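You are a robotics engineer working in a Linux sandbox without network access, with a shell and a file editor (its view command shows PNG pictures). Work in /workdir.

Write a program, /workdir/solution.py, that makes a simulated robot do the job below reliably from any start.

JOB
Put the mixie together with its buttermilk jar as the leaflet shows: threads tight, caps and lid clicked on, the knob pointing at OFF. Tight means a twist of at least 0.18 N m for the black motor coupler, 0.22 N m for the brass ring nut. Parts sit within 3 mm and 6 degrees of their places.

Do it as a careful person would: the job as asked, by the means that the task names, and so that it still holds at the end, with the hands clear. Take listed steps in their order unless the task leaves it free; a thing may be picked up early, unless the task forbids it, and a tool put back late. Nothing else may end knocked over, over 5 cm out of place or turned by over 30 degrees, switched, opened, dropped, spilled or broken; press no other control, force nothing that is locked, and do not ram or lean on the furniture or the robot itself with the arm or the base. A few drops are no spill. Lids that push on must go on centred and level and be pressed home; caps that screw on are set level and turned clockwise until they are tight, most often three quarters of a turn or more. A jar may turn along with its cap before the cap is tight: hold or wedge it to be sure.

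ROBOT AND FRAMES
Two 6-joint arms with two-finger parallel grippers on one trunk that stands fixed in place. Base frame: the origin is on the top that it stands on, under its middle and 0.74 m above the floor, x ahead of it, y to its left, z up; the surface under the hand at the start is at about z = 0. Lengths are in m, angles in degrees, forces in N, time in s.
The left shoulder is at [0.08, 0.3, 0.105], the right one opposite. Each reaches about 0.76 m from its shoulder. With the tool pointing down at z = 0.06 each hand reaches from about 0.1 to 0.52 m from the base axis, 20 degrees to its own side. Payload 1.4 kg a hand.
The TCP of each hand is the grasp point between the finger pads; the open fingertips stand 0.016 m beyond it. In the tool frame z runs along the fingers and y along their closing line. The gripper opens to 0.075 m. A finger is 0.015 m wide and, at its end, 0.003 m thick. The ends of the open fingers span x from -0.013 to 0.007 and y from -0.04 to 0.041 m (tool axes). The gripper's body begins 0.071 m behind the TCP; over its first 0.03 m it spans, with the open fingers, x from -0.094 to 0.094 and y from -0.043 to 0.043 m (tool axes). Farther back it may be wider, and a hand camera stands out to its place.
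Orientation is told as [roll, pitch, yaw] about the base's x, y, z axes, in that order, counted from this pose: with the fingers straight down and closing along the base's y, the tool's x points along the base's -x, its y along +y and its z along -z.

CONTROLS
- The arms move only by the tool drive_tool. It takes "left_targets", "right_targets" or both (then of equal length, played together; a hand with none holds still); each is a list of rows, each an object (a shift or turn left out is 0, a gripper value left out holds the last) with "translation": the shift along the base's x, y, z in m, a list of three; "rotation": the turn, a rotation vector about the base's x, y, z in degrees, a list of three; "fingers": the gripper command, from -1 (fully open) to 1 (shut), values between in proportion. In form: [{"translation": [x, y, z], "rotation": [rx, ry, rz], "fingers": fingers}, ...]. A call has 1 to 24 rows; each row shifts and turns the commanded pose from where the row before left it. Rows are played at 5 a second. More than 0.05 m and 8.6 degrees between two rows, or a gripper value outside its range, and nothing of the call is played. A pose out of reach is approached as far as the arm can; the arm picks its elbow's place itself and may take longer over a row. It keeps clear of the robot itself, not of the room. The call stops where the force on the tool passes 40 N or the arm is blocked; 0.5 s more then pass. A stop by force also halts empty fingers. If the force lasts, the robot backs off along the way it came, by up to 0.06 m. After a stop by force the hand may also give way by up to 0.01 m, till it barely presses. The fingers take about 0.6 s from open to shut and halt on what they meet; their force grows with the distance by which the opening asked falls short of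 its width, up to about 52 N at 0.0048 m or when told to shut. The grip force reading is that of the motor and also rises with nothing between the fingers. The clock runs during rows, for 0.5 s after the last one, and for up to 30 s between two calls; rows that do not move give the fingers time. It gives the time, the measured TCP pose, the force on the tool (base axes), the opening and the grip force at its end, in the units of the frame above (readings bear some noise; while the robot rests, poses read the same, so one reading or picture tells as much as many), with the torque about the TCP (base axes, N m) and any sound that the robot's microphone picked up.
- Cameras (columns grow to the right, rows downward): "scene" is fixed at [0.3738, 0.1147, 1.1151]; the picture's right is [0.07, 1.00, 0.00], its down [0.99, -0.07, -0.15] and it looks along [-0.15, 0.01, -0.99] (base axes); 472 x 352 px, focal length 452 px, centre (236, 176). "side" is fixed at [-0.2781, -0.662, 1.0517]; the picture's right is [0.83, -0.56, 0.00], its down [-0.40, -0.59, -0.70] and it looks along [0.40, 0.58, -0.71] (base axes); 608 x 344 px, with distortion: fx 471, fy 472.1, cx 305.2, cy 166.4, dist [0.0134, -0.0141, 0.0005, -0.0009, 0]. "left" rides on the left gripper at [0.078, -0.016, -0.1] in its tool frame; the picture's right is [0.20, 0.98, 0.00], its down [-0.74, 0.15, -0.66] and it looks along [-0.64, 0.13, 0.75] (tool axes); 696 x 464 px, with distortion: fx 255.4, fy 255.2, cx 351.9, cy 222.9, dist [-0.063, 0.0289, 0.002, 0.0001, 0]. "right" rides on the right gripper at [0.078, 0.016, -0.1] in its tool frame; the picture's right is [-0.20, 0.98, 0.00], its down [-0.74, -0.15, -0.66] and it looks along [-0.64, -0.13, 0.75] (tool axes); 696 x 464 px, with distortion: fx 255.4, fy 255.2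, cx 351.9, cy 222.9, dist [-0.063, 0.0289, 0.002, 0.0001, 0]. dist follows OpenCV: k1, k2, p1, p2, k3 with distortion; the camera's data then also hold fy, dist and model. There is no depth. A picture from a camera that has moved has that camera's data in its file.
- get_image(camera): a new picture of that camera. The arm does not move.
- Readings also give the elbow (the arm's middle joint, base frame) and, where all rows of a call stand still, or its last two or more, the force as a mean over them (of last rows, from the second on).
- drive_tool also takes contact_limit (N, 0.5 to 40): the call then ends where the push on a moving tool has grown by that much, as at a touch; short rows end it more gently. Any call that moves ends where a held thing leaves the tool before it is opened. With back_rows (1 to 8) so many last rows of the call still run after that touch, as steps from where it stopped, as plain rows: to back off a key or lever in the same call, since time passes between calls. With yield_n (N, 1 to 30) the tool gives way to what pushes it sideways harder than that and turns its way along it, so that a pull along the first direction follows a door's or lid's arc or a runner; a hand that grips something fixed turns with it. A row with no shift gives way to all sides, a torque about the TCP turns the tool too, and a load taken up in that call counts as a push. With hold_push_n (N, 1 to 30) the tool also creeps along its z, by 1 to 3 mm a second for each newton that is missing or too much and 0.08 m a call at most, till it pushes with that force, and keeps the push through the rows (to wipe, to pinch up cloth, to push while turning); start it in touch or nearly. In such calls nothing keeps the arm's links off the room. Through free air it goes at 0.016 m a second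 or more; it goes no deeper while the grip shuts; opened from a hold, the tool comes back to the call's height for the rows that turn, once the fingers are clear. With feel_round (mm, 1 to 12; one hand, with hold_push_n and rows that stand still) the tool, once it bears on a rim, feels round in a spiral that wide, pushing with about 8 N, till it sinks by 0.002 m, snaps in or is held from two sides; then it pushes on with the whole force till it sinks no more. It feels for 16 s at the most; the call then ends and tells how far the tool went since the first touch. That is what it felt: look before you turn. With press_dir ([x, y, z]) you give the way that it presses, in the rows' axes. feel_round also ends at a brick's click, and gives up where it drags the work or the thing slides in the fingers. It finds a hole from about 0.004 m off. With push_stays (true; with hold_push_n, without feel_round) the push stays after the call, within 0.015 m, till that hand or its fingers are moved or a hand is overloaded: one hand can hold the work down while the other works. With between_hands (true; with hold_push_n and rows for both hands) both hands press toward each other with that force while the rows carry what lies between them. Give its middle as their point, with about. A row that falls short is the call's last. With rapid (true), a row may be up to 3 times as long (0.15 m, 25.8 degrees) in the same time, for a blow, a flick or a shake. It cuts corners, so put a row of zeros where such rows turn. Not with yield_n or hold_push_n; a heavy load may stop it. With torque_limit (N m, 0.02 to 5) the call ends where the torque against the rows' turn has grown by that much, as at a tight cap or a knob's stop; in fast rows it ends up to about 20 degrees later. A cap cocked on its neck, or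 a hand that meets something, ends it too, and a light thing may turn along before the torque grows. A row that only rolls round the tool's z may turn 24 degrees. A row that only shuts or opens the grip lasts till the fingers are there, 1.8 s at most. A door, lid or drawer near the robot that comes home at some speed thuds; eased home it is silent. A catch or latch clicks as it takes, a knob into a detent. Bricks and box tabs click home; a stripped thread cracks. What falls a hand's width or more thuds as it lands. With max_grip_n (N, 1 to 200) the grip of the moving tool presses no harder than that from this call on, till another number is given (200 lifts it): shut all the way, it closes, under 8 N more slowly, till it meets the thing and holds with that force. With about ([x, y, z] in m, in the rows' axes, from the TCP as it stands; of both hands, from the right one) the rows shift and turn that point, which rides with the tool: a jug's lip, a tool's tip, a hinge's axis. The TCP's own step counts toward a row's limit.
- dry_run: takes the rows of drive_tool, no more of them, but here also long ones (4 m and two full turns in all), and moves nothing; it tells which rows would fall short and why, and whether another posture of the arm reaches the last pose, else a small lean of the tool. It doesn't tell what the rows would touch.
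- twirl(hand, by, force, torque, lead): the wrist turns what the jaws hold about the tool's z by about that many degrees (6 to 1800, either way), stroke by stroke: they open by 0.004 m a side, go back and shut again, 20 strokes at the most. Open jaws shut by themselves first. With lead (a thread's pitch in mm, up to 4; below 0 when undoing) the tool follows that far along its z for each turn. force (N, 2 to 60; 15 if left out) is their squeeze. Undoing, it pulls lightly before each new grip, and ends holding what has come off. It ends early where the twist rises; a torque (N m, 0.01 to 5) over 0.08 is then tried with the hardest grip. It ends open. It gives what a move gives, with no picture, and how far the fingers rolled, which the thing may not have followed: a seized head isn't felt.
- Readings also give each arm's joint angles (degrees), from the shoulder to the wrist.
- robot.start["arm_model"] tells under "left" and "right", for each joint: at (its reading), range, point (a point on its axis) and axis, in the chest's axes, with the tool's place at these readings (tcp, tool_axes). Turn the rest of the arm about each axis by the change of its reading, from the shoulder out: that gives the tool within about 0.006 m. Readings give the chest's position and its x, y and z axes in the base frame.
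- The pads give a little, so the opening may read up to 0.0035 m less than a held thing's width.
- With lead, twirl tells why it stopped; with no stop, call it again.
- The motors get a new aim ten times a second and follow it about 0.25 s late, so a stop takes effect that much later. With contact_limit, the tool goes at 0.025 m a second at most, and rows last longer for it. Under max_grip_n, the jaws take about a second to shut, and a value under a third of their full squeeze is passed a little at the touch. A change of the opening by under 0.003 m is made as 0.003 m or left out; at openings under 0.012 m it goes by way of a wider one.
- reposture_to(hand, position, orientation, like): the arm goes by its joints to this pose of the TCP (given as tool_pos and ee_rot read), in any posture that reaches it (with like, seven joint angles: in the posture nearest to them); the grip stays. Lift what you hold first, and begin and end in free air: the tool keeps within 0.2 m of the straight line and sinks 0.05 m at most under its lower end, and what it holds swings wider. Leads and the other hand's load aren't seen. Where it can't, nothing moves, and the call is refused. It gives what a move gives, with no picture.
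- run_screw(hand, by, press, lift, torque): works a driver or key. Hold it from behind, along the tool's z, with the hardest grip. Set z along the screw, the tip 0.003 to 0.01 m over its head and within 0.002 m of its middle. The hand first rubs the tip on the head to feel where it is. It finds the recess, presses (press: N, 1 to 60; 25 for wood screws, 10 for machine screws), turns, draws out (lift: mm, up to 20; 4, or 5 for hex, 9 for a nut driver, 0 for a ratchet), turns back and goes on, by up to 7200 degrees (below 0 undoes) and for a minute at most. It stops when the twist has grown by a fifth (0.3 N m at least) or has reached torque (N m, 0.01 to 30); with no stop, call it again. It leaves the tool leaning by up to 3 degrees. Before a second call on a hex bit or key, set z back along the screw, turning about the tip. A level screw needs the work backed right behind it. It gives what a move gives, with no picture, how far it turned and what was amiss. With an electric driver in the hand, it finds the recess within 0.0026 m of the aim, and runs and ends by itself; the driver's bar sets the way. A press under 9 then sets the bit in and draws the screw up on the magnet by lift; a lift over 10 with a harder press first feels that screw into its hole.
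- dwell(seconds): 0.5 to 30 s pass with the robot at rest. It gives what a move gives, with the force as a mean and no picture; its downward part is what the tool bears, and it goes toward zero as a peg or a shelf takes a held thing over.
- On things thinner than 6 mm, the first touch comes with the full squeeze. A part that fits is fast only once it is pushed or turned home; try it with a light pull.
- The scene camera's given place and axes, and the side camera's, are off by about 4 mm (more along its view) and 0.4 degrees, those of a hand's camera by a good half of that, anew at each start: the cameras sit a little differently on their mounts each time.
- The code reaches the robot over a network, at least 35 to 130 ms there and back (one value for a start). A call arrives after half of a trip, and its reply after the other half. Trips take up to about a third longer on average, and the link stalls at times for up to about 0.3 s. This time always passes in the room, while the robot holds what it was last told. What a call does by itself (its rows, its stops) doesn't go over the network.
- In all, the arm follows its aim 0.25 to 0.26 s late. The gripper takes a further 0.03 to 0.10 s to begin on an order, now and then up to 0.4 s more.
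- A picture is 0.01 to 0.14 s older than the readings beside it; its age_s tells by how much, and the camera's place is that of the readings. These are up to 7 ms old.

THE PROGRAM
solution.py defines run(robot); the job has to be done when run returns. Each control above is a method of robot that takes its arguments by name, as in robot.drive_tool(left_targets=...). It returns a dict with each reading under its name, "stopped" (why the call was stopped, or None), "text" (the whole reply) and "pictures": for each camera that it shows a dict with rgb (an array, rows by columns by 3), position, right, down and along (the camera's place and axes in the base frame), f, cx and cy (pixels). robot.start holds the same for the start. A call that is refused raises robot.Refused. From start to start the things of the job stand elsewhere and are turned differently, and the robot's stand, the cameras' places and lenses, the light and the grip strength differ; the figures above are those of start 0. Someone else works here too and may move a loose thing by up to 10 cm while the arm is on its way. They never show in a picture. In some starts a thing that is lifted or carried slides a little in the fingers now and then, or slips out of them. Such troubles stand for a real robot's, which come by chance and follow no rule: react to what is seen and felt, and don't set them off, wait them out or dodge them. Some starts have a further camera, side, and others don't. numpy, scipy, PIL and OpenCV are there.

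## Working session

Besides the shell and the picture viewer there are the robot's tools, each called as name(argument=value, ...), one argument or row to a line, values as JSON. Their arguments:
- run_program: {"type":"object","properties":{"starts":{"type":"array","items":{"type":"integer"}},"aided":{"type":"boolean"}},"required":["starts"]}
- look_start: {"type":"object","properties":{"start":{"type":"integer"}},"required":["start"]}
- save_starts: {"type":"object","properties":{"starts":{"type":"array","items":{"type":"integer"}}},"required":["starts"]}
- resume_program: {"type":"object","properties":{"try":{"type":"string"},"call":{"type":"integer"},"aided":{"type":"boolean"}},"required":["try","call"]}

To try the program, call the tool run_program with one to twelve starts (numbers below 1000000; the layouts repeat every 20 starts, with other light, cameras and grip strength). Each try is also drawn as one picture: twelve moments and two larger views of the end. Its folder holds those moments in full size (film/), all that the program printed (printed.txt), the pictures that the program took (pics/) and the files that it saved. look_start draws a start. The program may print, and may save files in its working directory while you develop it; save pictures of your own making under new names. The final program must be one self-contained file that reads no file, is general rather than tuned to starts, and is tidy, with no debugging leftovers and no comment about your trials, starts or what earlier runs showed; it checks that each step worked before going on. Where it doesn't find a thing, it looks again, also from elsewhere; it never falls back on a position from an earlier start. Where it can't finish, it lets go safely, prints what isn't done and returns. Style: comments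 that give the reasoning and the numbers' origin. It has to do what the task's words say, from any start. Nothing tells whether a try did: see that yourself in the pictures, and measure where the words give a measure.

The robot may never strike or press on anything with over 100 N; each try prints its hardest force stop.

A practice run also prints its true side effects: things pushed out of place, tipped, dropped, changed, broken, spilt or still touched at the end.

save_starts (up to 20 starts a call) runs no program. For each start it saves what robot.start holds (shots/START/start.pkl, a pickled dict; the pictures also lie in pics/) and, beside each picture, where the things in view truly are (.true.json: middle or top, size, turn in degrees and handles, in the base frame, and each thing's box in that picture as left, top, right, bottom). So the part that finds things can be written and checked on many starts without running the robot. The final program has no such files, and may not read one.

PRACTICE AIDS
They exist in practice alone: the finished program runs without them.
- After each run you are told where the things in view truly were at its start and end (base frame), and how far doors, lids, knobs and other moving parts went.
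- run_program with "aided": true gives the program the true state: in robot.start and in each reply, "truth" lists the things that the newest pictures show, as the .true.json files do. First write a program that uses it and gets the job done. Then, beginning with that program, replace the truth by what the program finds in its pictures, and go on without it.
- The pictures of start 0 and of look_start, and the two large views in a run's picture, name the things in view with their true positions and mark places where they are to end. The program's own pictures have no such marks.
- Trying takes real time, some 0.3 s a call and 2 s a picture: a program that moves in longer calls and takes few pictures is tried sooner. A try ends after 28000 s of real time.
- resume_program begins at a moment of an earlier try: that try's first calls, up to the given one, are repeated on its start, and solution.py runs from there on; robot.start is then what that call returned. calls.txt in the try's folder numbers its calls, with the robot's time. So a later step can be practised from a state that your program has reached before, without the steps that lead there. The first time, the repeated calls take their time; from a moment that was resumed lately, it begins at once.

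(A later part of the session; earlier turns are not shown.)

```bash
cd /workdir; ls; ls src dev runs; wc -l src/*; dev/lgs 016 | head -150
```

```text
dev
pics
runs
shots
solution.py
src
start0
dev:
ba.py
build.sh
c0.pkl
c1.py
c11.pkl
c2.py
c9.pkl
cam.py
col.pkl
e1.py
e2.py
e3.py
e4.py
e5.py
gen1.py
harness.py
k1.py
k2.py
k3.py
k4.py
kin.py
lg
lgs
lib0.py
o0
o11
ov.py
plot.py
shapes0.py
sol.py
t1.py
t2.py
t3.py
t4.py
t5.py
t6.py
t7.py
t8.py
v1.pkl
v2.pkl
x.pkl

runs:
002_start9
003_start9
004_start9
005_start0
005_start11
005_start9
006_start9
007_start9
008_start0
008_start5
008_start9
009_start9
010_start9
011_start9
012_start9
013_start9
014_start9
016_start9

src:
p1_geom.py
p2_parts.py
p3_belief.py
p3b_find.py
p4_arm.py
p5_bench.py
p7_job.py
  229 src/p1_geom.py
   96 src/p2_parts.py
  234 src/p3_belief.py
  120 src/p3b_find.py
  190 src/p4_arm.py
  269 src/p5_bench.py
  340 src/p7_job.py
 1478 total
CHECKPOINT nut 485 t 0 real 0
grip nut -38.665153806653656 15.999999999999972
look 489 nut:0.01 whip:0.67 cap:0.49 lid:0.77 | nut [332.1 -70.1 4 ] tilt[-0 0] yaw 0.0 TRUE [256 -85 4] top 15 tilt 0 yaw -1.0
FIND nut
sight nut 0.95 [256.3 -84.9 4.7] 0
adopt nut
look 489 nut:0.73 whip:0.68 cap:0.51 lid:0.77 | nut [256.2 -84.8 4.7] tilt[-0 0] yaw -0.0 TRUE [256 -85 4] top 15 tilt 0 yaw -1.0
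CHECKPOINT nut 489 t 685.9 real 12
grip nut -62.95406055605554 15.999999999999995
look 491 nut:0.80 whip:0.71 cap:0.54 lid:0.74 | nut [256.3 -84.8 4.7] tilt[-0 0] yaw -0.0 TRUE [256 -85 4] top 15 tilt 0 yaw -1.0
look 493 nut:0.77 whip:0.73 cap:0.45 lid:0.80 stop:0.76 | nut [256.3 -85 4.5] tilt[-0 0.1] yaw -0.0 TRUE [256 -85 4] top 15 tilt 0 yaw -1.0
settle [-2.5 -2.1 -2.5] [-0 0.2 -0.4]
settle [-0.5 -0.1 -1.6] [0.2 -0 -0.1]
look 496 nut:0.78 whip:0.77 cap:0.45 lid:0.77 stop:0.80 | nut [256.3 -85 4.4] tilt[0 0] yaw -0.0 TRUE [256 -85 4] top 15 tilt 0 yaw -1.0
settle [0 -0.6 -1 ] [0.2 -0 -0.1]
settle [-0.2 0.3 0 ] [0.1 -0.1 -0.1]
look 501 nut:0.77 whip:0.78 cap:0.52 lid:0.73 | nut [254.3 -83.4 34.5] tilt[0.5 -0.7] yaw -0.1 TRUE [254 -83 34] top 46 tilt 1 yaw -1.0
CHECKPOINT nut held 501 t 702.1 real 32
eye [-77.1 -120.3 189.4] [-67.1 -87.1 170 ]
look 506 nut:0.67 moto:0.81 spin:0.51 foot:0.56 jar:0.61 | tilt[-4.2 3.5] yaw 26.0 rel [0.8 1 240.2] TRUE [308 111 237] top 253 tilt 5 yaw 25.0
look 509 nut:0.74 moto:0.75 spin:0.61 foot:0.49 jar:0.64 knob:0.87 | tilt[1.2 -0.6] yaw 25.7 rel [-0.3 2.4 169 ] TRUE [307 112 168] top 181 tilt 1 yaw 25.0
settle [0.1 -3 3 ] [-0.4 -0.7 0.1]
settle [-0.3 -0.7 0.8] [-0.2 -0.2 -0.2]
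settle [-1 -0 -0.5] [0.2 0.2 -0 ]
settle [0.8 -0.3 0.5] [-0.2 -0 0.1]
settle [-0 0.3 -2 ] [0.1 0.2 -0 ]
look 516 nut:0.76 moto:0.76 spin:0.67 foot:0.49 jar:0.63 knob:0.88 | tilt[-0.2 0.1] yaw 25.7 rel [0.2 -0.9 171.9] TRUE [307 108 171] top 183 tilt 0 yaw 25.0
miss [0.1 -0.4 19.4]
CHECKPOINT nut over 516 t 727.8 real 71
lower [0.1 -0.3 9.8] 0.0 [1.9 -0.4 1.5]
lower [0.1 -0.1 5.8] 0.0 [0.7 -0.4 4.4]
lower [0.1 -0.1 5.8] 0.0 [1 -0.7 5.3]
lower [-0.1 -0 5.3] 4 [1.9 -2.2 9 ]
lower [0.3 -0.2 5.2] 4 [2 -1.2 10.5]
look 526 nut:0.69 moto:0.76 spin:0.47 foot:0.54 jar:0.63 knob:0.83 | tilt[-0.2 0.3] yaw 25.7 rel [0.3 -0.5 158.2] TRUE [308 109 158] top 169 tilt 0 yaw 25.0
CHECKPOINT nut down True 526 t 744.1 real 142
stroke 0.4256890814829859 [-0.5 -1.6 0.9] None
look 531 nut:0.84 moto:0.74 spin:0.71 foot:0.53 jar:0.55 spac:0.80 lid:0.66 whip:0.79 | tilt[-0.2 0.2] yaw 25.6 rel [0.5 -0.6 157.9] TRUE [308 109 158] top 169 tilt 0 yaw -30.0
stroke 0.6589168129306557 [-0.1 1.4 0.8] None
look 537 nut:0.86 moto:0.77 spin:0.60 foot:0.52 jar:0.55 spac:0.78 lid:0.68 whip:0.79 | tilt[-0.3 0.2] yaw 25.5 rel [0.5 -0.6 157.5] TRUE [307 109 157] top 168 tilt 0 yaw -139.0
stroke 0.5890374807860752 [0.4 1.5 0.7] None
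look 543 nut:0.86 moto:0.75 spin:0.72 foot:0.54 jar:0.53 spac:0.78 lid:0.65 whip:0.79 | tilt[-0.3 0.2] yaw 25.5 rel [0.5 -0.7 156.8] TRUE [308 109 156] top 167 tilt 0 yaw 110.0
stroke 0.7200330537418722 [0.2 0 0.7] None
look 549 nut:0.80 moto:0.74 spin:0.63 foot:0.55 jar:0.54 spac:0.78 lid:0.64 whip:0.80 | tilt[-0.2 0.2] yaw 25.5 rel [0.5 -0.7 156.1] TRUE [307 109 156] top 167 tilt 0 yaw 0.0
stroke 0.2629265055054333 [-0.2 2.5 0.1] None
look 555 nut:0.87 moto:0.76 spin:0.65 foot:0.53 jar:0.50 spac:0.77 lid:0.65 whip:0.80 | tilt[-0.3 0.1] yaw 25.4 rel [0.4 -0.7 155.6] TRUE [307 109 155] top 166 tilt 0 yaw -109.0
stroke 0.667757856095136 [0 -1.6 1.1] None
look 561 nut:0.82 moto:0.75 spin:0.50 foot:0.53 jar:0.45 spac:0.81 lid:0.64 whip:0.78 | tilt[-0.3 0.2] yaw 25.4 rel [0.4 -0.7 155 ] TRUE [307 109 155] top 166 tilt 0 yaw 139.0
stroke 0.2980074527914667 [0.2 0.3 1.1] None
look 567 moto:0.71 spin:0.48 foot:0.54 jar:0.45 spac:0.83 lid:0.65 nut:0.87 whip:0.76 | tilt[-0.4 0.2] yaw 25.4 rel [0.3 -0.7 154.7] TRUE [307 109 154] top 165 tilt 0 yaw 29.0
stroke 0.3638802373722996 [-0.2 1.2 0.6] None
look 573 moto:0.77 spin:0.45 foot:0.54 jar:0.45 spac:0.83 lid:0.66 nut:0.87 whip:0.76 | tilt[-0.4 0.2] yaw 25.4 rel [0.3 -0.7 154.2] TRUE [307 109 153] top 164 tilt 0 yaw -79.0
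stroke 0.1362527967422551 [0.7 1 0.8] None
look 579 moto:0.77 spin:0.40 foot:0.52 jar:0.44 spac:0.83 lid:0.65 nut:0.83 whip:0.78 | tilt[-0.5 0.2] yaw 25.4 rel [0.3 -0.7 153.7] TRUE [307 109 153] top 164 tilt 0 yaw 169.0
stroke 0.4003611565452019 [-1 1.3 0.6] None
look 585 moto:0.74 spin:0.44 foot:0.53 jar:0.30 spac:0.84 lid:0.66 nut:0.87 whip:0.77 | tilt[-0.5 0.3] yaw 25.4 rel [0.2 -0.7 153.1] TRUE [307 109 152] top 163 tilt 0 yaw 58.0
stroke 68.83582301733493 [0.4 0 0 ] stopped in row 7 (left hand): the torque grew by the amount asked; the commanded pose is now the measured one
tighten [-1.6 -0.9 2.7] 1.8003919122072176
tighten [-1.5 -0.5 5.3] 3.143212168296138
tighten [-1 0.7 7.4] 4.593929751169824
look 594 nut:0.84 moto:0.79 spin:0.47 foot:0.64 jar:0.41 | tilt[0.1 -0.1] yaw 25.4 rel [0.2 -0.3 152.5] TRUE [307 109 152] top 163 tilt 0 yaw 14.0
CHECKPOINT spacer 594 t 875.2 real 508
grip spacer -2.512850574734969 17.999999999999986
look 596 spac:0.88 knob:0.90 | spacer [312.3 311.1 12.1] tilt[-0 -0] yaw 5.0 TRUE [313 311 12] top 20 tilt 0 yaw 5.0
look 598 spac:0.89 knob:0.88 | spacer [312.4 311.1 12.2] tilt[-0 -0] yaw 5.0 TRUE [313 311 12] top 20 tilt 0 yaw 5.0
settle [0.3 0.2 -1.3] [-0.1 -0.2 0.3]
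look 600 spac:0.88 knob:0.88 | spacer [312.4 311.1 12.2] tilt[-0 -0] yaw 5.0 TRUE [313 311 12] top 20 tilt 0 yaw 5.0
settle [0.3 0.3 -1.5] [-0.1 -0.2 0.3]
settle [0.3 -0.9 0.5] [0.1 0.3 -0.1]
settle [-0.4 -0.1 0.4] [0.2 0.1 -0.2]
look 606 spac:0.70 knob:0.90 | tilt[0.4 0.1] yaw 4.9 rel [-2 201.5 48.4] TRUE [312 311 48] top 56 tilt 0 yaw 5.0
CHECKPOINT spacer held 606 t 894.4 real 526
eye [-71.5 -102 166.1] [-67.1 -87.1 170 ]
look 610 spac:0.79 moto:0.75 spin:0.52 foot:0.61 jar:0.41 nut:0.87 | tilt[-1.4 1.3] yaw -35.4 rel [-0.1 -0.1 241.9] TRUE [307 109 240] top 249 tilt 2 yaw -36.0
look 613 spac:0.82 moto:0.74 spin:0.48 foot:0.57 jar:0.43 nut:0.84 knob:0.90 | tilt[0.8 -0.2] yaw -35.7 rel [-1.2 -0.7 200.7] TRUE [306 109 200] top 208 tilt 1 yaw -36.0
settle [0.8 -0.1 1.8] [-0.4 -0.5 0.3]
settle [0.8 -0.3 0.5] [0 -0.1 0.2]
settle [0.2 -0 -1 ] [0.1 0 -0.1]
settle [-0.1 0.1 0.5] [0 -0 -0.1]
look 619 spac:0.82 moto:0.72 spin:0.54 foot:0.57 jar:0.44 nut:0.82 knob:0.90 | tilt[0.1 0.1] yaw -35.4 rel [0.5 -1.1 198.2] TRUE [308 108 197] top 205 tilt 0 yaw -36.0
miss [0.1 -0.2 33.4]
CHECKPOINT spacer over 619 t 912.1 real 551
lower [0.3 0.1 25.1] 0.0 [0.5 -1.4 1.7]
lower [0 0.5 16.6] 0.0 [1.8 -1.8 0.8]
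lower [0.4 0.3 8.3] 0.0 [0.6 -0.3 -0.1]
lower [0.2 0.6 0.9] 0.0 [0.8 -0.7 1.4]
lower [0 0.3 0.8] 0.0 [0.3 -0.7 1.9]
look 627 moto:0.72 spin:0.43 foot:0.42 jar:0.46 knob:0.92 nut:0.85 | tilt[-0.5 0.6] yaw -35.2 rel [0 -0.7 166.2] TRUE [307 109 165] top 173 tilt 0 yaw -36.0
watch:1224 < mount:1472 < main:1569 < run:1558
## EXC Missing('the spacer is not where it was')
## real 576 cpu 17
```

```bash
cd /workdir; cat src/p1_geom.py src/p2_parts.py
```

```text
import copy
import itertools

import cv2
import numpy as np
from scipy.linalg import block_diag
from scipy.spatial import ConvexHull
from scipy.spatial.transform import Rotation

MM = 1e-3
X, Y, Z = np.eye(3)


# ---------------------------------------------------------------- geometry

def unit(v):
    return v / np.maximum(np.linalg.norm(v, axis=-1, keepdims=True), 1e-12)


def rot(vec):
    """Matrix of a rotation vector in radians."""
    return Rotation.from_rotvec(vec).as_matrix()


def rotvec(R):
    return Rotation.from_matrix(R).as_rotvec()


def turn(axis, degrees):
    return rot(np.asarray(axis, float) * np.radians(degrees))


def wrap(degrees):
    return (degrees + 180.0) % 360.0 - 180.0


def heading(v):
    return float(np.degrees(np.arctan2(v[1], v[0])))


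def angle_between(a, b):
    return float(np.degrees(np.arccos(np.clip(unit(a) @ unit(b), -1, 1))))


def swing(a, b):
    """The smallest rotation that takes direction a to direction b."""
    return rot(unit(np.cross(a, b)) * np.radians(angle_between(a, b)))


def skew(v):
    return np.array([[0, -v[2], v[1]], [v[2], 0, -v[0]], [-v[1], v[0], 0]])


class Pose:
    def __init__(self, R=None, p=None):
        self.R = np.eye(3) if R is None else np.array(R, float)
        self.p = np.zeros(3) if p is None else np.array(p, float)

    def __matmul__(self, other):
        return Pose(self.R @ other.R, self.R @ other.p + self.p)

    def __call__(self, points):
        return np.asarray(points) @ self.R.T + self.p

    def inv(self):
        return Pose(self.R.T, -self.R.T @ self.p)

    def nudged(self, d):
        """Shifted by d[:3] and turned about its own origin by d[3:], both in the parent's axes."""
        return Pose(rot(d[3:]) @ self.R, self.p + d[:3])

    def shifted(self, d):
        return Pose(self.R, self.p + d)

    def turned(self, R, about):
        return Pose(R @ self.R, about + R @ (self.p - about))

    def minus(self, other):
        return np.r_[self.p - other.p, rotvec(self.R @ other.R.T)]


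class Convex:
    """A convex solid; it only serves to tell what it hides."""

    def __init__(self, corners):
        self.corners = np.array(corners, float)
        self.planes = np.unique(ConvexHull(self.corners).equations.round(7), axis=0)

    def hides(self, eye, points, grow=0.0):
        a = self.planes[:, :3] @ eye + self.planes[:, 3] - grow
        b = (points - eye) @ self.planes[:, :3].T
        t = -a / np.where(np.abs(b) < 1e-12, 1e-12, b)
        enter = np.where(b < 0, t, 0).max(1)
        leave = np.where(b >= 0, t, 1).min(1)
        return np.maximum(enter, 0) < np.minimum(leave, 0.995)


class Lathe:
    """A solid of revolution.

    The profile lists (radius, height, look) in mm, counter-clockwise round the material. `look`
    says how the circle at that corner shows in a picture: '-' not usable, 'o' only where it is an
    outline, 'c' also as a crease or colour border. An added 's' makes the outline of the face that
    follows usable too.
    """

    def __init__(self, profile):
        self.rz = np.array([c[:2] for c in profile], float) * MM
        self.look = [c[2] for c in profile]

    def edges(self, eye, spacing):
        """Points and tangents of the edges that face the eye, and the profile corner of each."""
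        rz = self.rz
        step = np.roll(rz, -1, 0) - rz
        normal = unit(np.c_[step[:, 1], -step[:, 0]])
        rho, az = np.hypot(eye[0], eye[1]), np.arctan2(eye[1], eye[0])
        out = []
        for i, ((r, z), look) in enumerate(zip(rz, self.look)):
            if look[0] != '-':
                n = int(np.clip(2 * np.pi * r / spacing, 10, 110))
                a = az + (np.arange(n) + 0.5) * 2 * np.pi / n
                before, after = (normal[k, 0] * (rho * np.cos(a - az) - r) + normal[k, 1] * (eye[2] - z) > 0
                                 for k in (i - 1, i))
                a = a[(before | after) if look[0] == 'c' else (before ^ after)]
                c, s = np.cos(a), np.sin(a)
                out.append(np.c_[r * c, r * s, z + 0 * c, -s, c, 0 * c, i + 0 * c])
            if 's' in look and abs(normal[i, 0]) * rho > 1e-6:
                cos = (r - normal[i, 1] / normal[i, 0] * (eye[2] - z)) / rho
                n = int(np.clip(np.linalg.norm(step[i]) / spacing, 1, 25))
                f = (np.arange(n) + 0.5) / n
                q = rz[i] + f[:, None] * step[i]
                for a in (az + np.arccos(cos), az - np.arccos(cos)) if abs(cos) < 1 else ():
                    c, s = np.cos(a), np.sin(a)
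                    along = unit(np.array([step[i, 0] * c, step[i, 0] * s, step[i, 1]]))
                    out.append(np.c_[q[:, 0] * c, q[:, 0] * s, q[:, 1], np.tile(along, (n, 1)), i + f])
        out = np.vstack(out) if out else np.zeros((0, 7))
        return out[:, :3], out[:, 3:6], out[:, 6]

    def hides(self, eye, points, grow=0.0):
        """Whether the sight line to each point crosses one of the cone faces."""
        hidden = np.zeros(len(points), bool)
        middle = Z * (self.rz[:, 1].min() + self.rz[:, 1].max()) / 2
        d = unit(eye - points)
        near = np.linalg.norm(np.cross(d, eye - middle), axis=1) < np.hypot(*(self.rz - [0, middle[2]]).T).max()
        points, d = points[near], d[near]
        length = np.linalg.norm(eye - points, axis=1, keepdims=True)
        r0, z0 = self.rz.T
        dr, dz = (np.roll(self.rz, -1, 0) - self.rz).T
        dz = np.where(np.abs(dz) < 2e-5, 2e-5, dz)
        # Along the line the face's radius is u + v t; it is met where that equals the line's radius.
        u = r0 + dr / dz * (points[:, 2:] - z0)
        v = dr / dz * d[:, 2:]
        a = (d[:, :2] ** 2).sum(1, keepdims=True) - v * v
        b = (d[:, :2] * points[:, :2]).sum(1, keepdims=True) - u * v
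        c = (points[:, :2] ** 2).sum(1, keepdims=True) - u * u
        a = np.where(np.abs(a) < 1e-12, 1e-12, a)
        disc = b * b - a * c
        root = np.sqrt(np.maximum(disc, 0))
        for t in ((-b + root) / a, (-b - root) / a):
            f = (points[:, 2:] + t * d[:, 2:] - z0) / dz
            hidden[near] |= ((disc > 0) & (t > 0.7 * MM) & (t < length) & (f >= 0) & (f <= 1)).any(1)
        return hidden


class Lines:
    """Straight edges, as pairs of end points in mm."""

    def __init__(self, pairs):
        self.pairs = np.array(pairs, float) * MM

    def edges(self, eye, spacing):
        out = []
        for i, (a, b) in enumerate(self.pairs):
            n = int(np.clip(np.linalg.norm(b - a) / spacing, 2, 40))
            f = (np.arange(n) + 0.5) / n
            out.append(np.c_[a + f[:, None] * (b - a), np.tile(unit(b - a), (n, 1)), i + f])
        out = np.vstack(out)
        return out[:, :3], out[:, 3:6], out[:, 6]


# Brightness and two colour differences: in these a change of colour counts for more than a shadow.
OPPONENT = np.array([[1 / 3, 1 / 3, 1 / 3], [1, -1, 0], [0.5, 0.5, -1]], np.float32).T


class Picture:
    """One camera picture with its lens model; points are given in the camera's frame."""

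    def __init__(self, data, camera=None, fingers=()):
        self.camera, self.fingers, self.maps = camera, list(fingers), None
        self.rgb = np.asarray(data['rgb'])
        self.focal = np.array([data['f'], data.get('fy', data['f'])], float)
        self.centre = np.array([data['cx'], data['cy']], float) - 0.5
        self.dist = np.array(data.get('dist', np.zeros(5)), float)
        u, _, vt = np.linalg.svd(np.array([data['right'], data['down'], data['along']], float).T)
        self.given = Pose(u @ vt, data['position'])
        self.size = np.array(self.rgb.shape[1::-1])
        self.smooth = cv2.GaussianBlur(self.rgb.astype(np.float32), (0, 0), 0.6)

    def project(self, q):
        depth = np.maximum(q[..., 2], 1e-3)
        x, y = np.clip(q[..., 0] / depth, -3, 3), np.clip(q[..., 1] / depth, -3, 3)
        k1, k2, p1, p2, k3 = self.dist
        r2 = x * x + y * y
        g = 1 + np.minimum(r2, 3) * (k1 + np.minimum(r2, 3) * (k2 + np.minimum(r2, 3) * k3))
        return np.stack([x * g + 2 * p1 * x * y + p2 * (r2 + 2 * x * x),
                         y * g + p1 * (r2 + 2 * y * y) + 2 * p2 * x * y], -1) * self.focal + self.centre

    def inside(self, q, margin):
        uv = self.project(q)
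        return (q[..., 2] > 0.02) & ((uv > margin) & (uv < self.size - 1 - margin)).all(-1)

    def sample(self, uv):
        uv = uv.astype(np.float32)
        return cv2.remap(self.smooth, uv[..., 0], uv[..., 1], cv2.INTER_LINEAR, borderMode=cv2.BORDER_REPLICATE)

    def edge_strength(self, uv, normal):
        """How clearly (0 to 1) an edge with this normal lies at these pixels, blurred to widen the catch."""
        if self.maps is None:
            colour = self.smooth @ OPPONENT
            gx, gy = (cv2.Sobel(colour, -1, *d, scale=1 / 8) / (colour[..., :1] + 20) for d in ((1, 0), (0, 1)))
            xx, xy, yy = (np.einsum('ijk,ijk->ij', a, b) for a, b in ((gx, gx), (gx, gy), (gy, gy)))
            maps = []
            for a in np.arange(8, dtype=np.float32) * np.float32(np.pi / 4):
                g = np.maximum(0.25 * (xx + yy) + 0.75 * ((xx - yy) * np.cos(a) + 2 * xy * np.sin(a)), 0)
                maps.append(cv2.GaussianBlur(g / (g + 0.08 ** 2), (0, 0), 1.0))
            self.maps = np.array(maps)
        pixel = np.clip(np.rint(uv).astype(int), 0, self.size - 1)
        way = np.rint(np.arctan2(normal[..., 1], normal[..., 0]) / np.pi * 8).astype(int) % 8
        return self.maps[way, pixel[..., 1], pixel[..., 0]]


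# ---------------------------------------------------------------- the parts
# All sizes are in mm, measured from hand-camera pictures. A part's frame lies on its axis, at its
# lowest point; with all frames turned alike the mixie looks as in the leaflet.

def ring_of(radius, height, count=12, phase=0.0):
    a = np.radians(phase + np.arange(count) * 360.0 / count)
    return np.c_[radius * np.cos(a), radius * np.sin(a), np.full(count, height)]


def box(x, y, z):
    return Convex(np.array([[a, b, c] for a in x for b in y for c in z]) * MM)


def thrice(pairs):
    return np.vstack([np.array(pairs, float) @ turn(Z, a).T for a in (0, 120, 240)])


def rod(radius, a, b):
    a, b = np.array(a, float), np.array(b, float)
    length = np.linalg.norm(b - a)
    shape = Lathe([(0, 0, '-'), (radius, 0, '-s'), (radius, length, '-'), (0, length, '-')])
    return shape, Pose(swing(Z, b - a), a * MM)


def rounded_square(half, corner, height):
    return np.vstack([ring_of(corner, height, 16) + [x, y, 0]
                      for x in (half - corner, corner - half) for y in (half - corner, corner - half)])


KNOB_X = -112.0
PANEL_Z = 41.0
SHAPES = {
    'motor': [
        Lathe([(0, 90, '-'), (55.8, 90, '-'), (55.8, 100, 'cs'), (55.8, 111.8, 'o'), (54.1, 113.8, 'o'),
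               (47.9, 113.8, 'o'), (46.5, 111, 'o'), (46.5, 100, 'c'), (4, 100, '-'), (4, 108, '-'),
               (3, 108, '-'), (3, 117, '-'), (0, 117, '-')]),
        Lines(thrice([[(48, s * 6.1, 113.8), (53.5, s * 6.8, 113.8)] for s in (1, -1)])),
        Lines([[(-139, s * 40, PANEL_Z), (-84, s * 40, PANEL_Z)] for s in (1, -1)]),
        box((-141.5, -79), (-39.5, 39.5), (8, PANEL_Z - 0.5)),
        Convex(np.vstack([rounded_square(82, 50, 6), rounded_square(82, 50, 26),
                          rounded_square(71, 46, 88), rounded_square(63, 42, 99.3)]) * MM),
        (Lathe([(0, 0, '-'), (3, 0, '-s'), (3, 10, 'o'), (2, 11, 'o'), (0, 11, '-')]),
         Pose(None, np.array([KNOB_X, 0, PANEL_Z]) * MM))],
    'shield': [Lathe([(4.2, 0, '-'), (18.9, 0, 'os'), (18.9, 8, 'c'), (4.2, 8, 'c')])],
    'coupler': [Lathe([(3.1, 0, '-'), (16, 0, 'os'), (16, 19, 'c'), (11.5, 19, '-'), (10.6, 17.6, 'c'),
                       (10.6, 10.5, '-'), (3.1, 10.5, '-')])],
    'spindle': [Lathe([(0, 0, '-'), (9.5, 0, 'os'), (9.5, 9.4, '-'), (16, 9.4, 'os'), (16, 15, 'c'),
                       (4, 15, '-s'), (4, 68, '-'), (3, 68, '-s'), (3, 75, 'o'), (2, 76, 'o'), (0, 76, '-')])],
    'foot': [
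        Lathe([(42, 0, '-'), (45.5, 0, 'os'), (45.5, 38.6, '-'), (49.9, 38.6, 'os'), (49.9, 47, 'c'),
               (45.9, 47, 'c'), (45.9, 43, '-'), (14.2, 43, '-s'), (14.2, 63.5, 'o'), (12, 65, '-'),
               (9.1, 65, 'c'), (4.2, 65, 'c'), (4.2, 40, '-'), (42, 40, '-')]),
        Lines(thrice([[(47.5, s * 5, 11), (54.5, s * 5, 11)] for s in (1, -1)]))],
    'seal': [Lathe([(14.6, 0, '-'), (25.9, 0, 'os'), (25.9, 5, 'c'), (14.6, 5, 'c')])],
    'jar': [
        Lathe([(15.2, 0, 'o'), (49, 0, 'os'), (59, 64.7, '-'), (60, 65.8, 'o'), (58.5, 68, 'o'),
               (56.4, 67.1, 'c'), (45, 4.3, '-'), (15.2, 4.3, 'o')]),
        rod(6, (0, -62, 49), (0, -82, 49)), rod(6, (0, -95, 12), (0, -95, 36))],
    'nut': [Lathe([(14.3, 0, 'o'), (21.8, 0, 'os'), (21.8, 10.5, 'o'), (21.3, 11, 'o'), (14.3, 11, 'c')])],
    'spacer': [Lathe([(4.5, 0, '-'), (10, 0, 'os'), (10, 6.8, 'c'), (9, 8, 'o'), (4.5, 8, 'o')])],
    'whipper': [Lathe([(4.1, 0, '-'), (27, 2.2, 'o'), (27, 3, 'o'), (8.8, 3.1, '-s'), (8.8, 11.2, 'o'),
                       (8.3, 12, 'o'), (4.1, 12, 'c')])],
    'cap': [Lathe([(0, 0, '-'), (10.8, 0, 'os'), (10.8, 12, 'os'), (9.4, 17, 'c'), (0, 17, '-')])],
    'lid': [Lathe([(50, 0, '-'), (55, 0, '-'), (55, 6.3, '-'), (62, 6.3, 'os'), (62, 10.3, 'o'),
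                   (16.5, 15, '-s'), (16.5, 26.5, 'o'), (15.5, 27, '-'), (10.6, 27, 'c'), (10.6, 12, '-')])],
    'stopper': [Lathe([(0, 0, '-'), (9, 0, 'os'), (9, 7.5, '-'), (15.9, 7.5, 'os'), (15.9, 17.9, 'os'),
                       (13.2, 21, 'c'), (0, 21, '-')])],
    'knob': [Lathe([(0, 0, '-'), (18, 0, 'os'), (18, 14.7, 'os'), (15.6, 18, 'o'), (0, 18, '-')]),
             Lines([[(1.5, s * 3.5, 18.1), (12, s * 0.8, 18.1)] for s in (1, -1)])],
}


def size_of(name):
    """Radius and height in m."""
    return SHAPES[name][0].rz.max(0)


# A finger in its own frame: tool axes, with the pad at y = 0 and the back toward +y. It is a beak:
# nearly straight on the camera's side, with a wing that sweeps out toward -x.
FINGER_EDGES = np.array([[(-7.5, -0.4, 11.4), (-42.1, 1.7, -26.1)], [(-3, 0, 15), (5, 0, 14.9)],
                         [(6.5, 3.8, 9.1), (6.5, 7.5, -11.9)], [(6.7, 10.1, -18.5), (6.6, 22.9, -48.7)]])
FINGER_SECTIONS = [(15, -4.5, 6, 2.7), (-15, -32, 7, 8.2), (-48, -65, 8, 22.6), (-72, -94, 8, 23)]  # z, x, x, y
TIP = np.array([0.7, 0, 15.0]) * MM  # the middle between the fingertips, in the tool frame


def finger_shapes(side):
    slices = [np.array([(x, side * y, z) for x in (back, front) for y in (0, thick)]) * MM
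              for z, back, front, thick in FINGER_SECTIONS]
    return [Lines(FINGER_EDGES * [1, side, 1])] + [Convex(np.vstack(s)) for s in zip(slices, slices[1:])]


def hand_shapes(camera_y):
    return [box((-94, 6), (-44, 44), (-92, -62)), box((-76, -12), (-32, 32), (-200, -90)),
            box((80, 100), (camera_y - 13, camera_y + 13), (-122, -103))]
```

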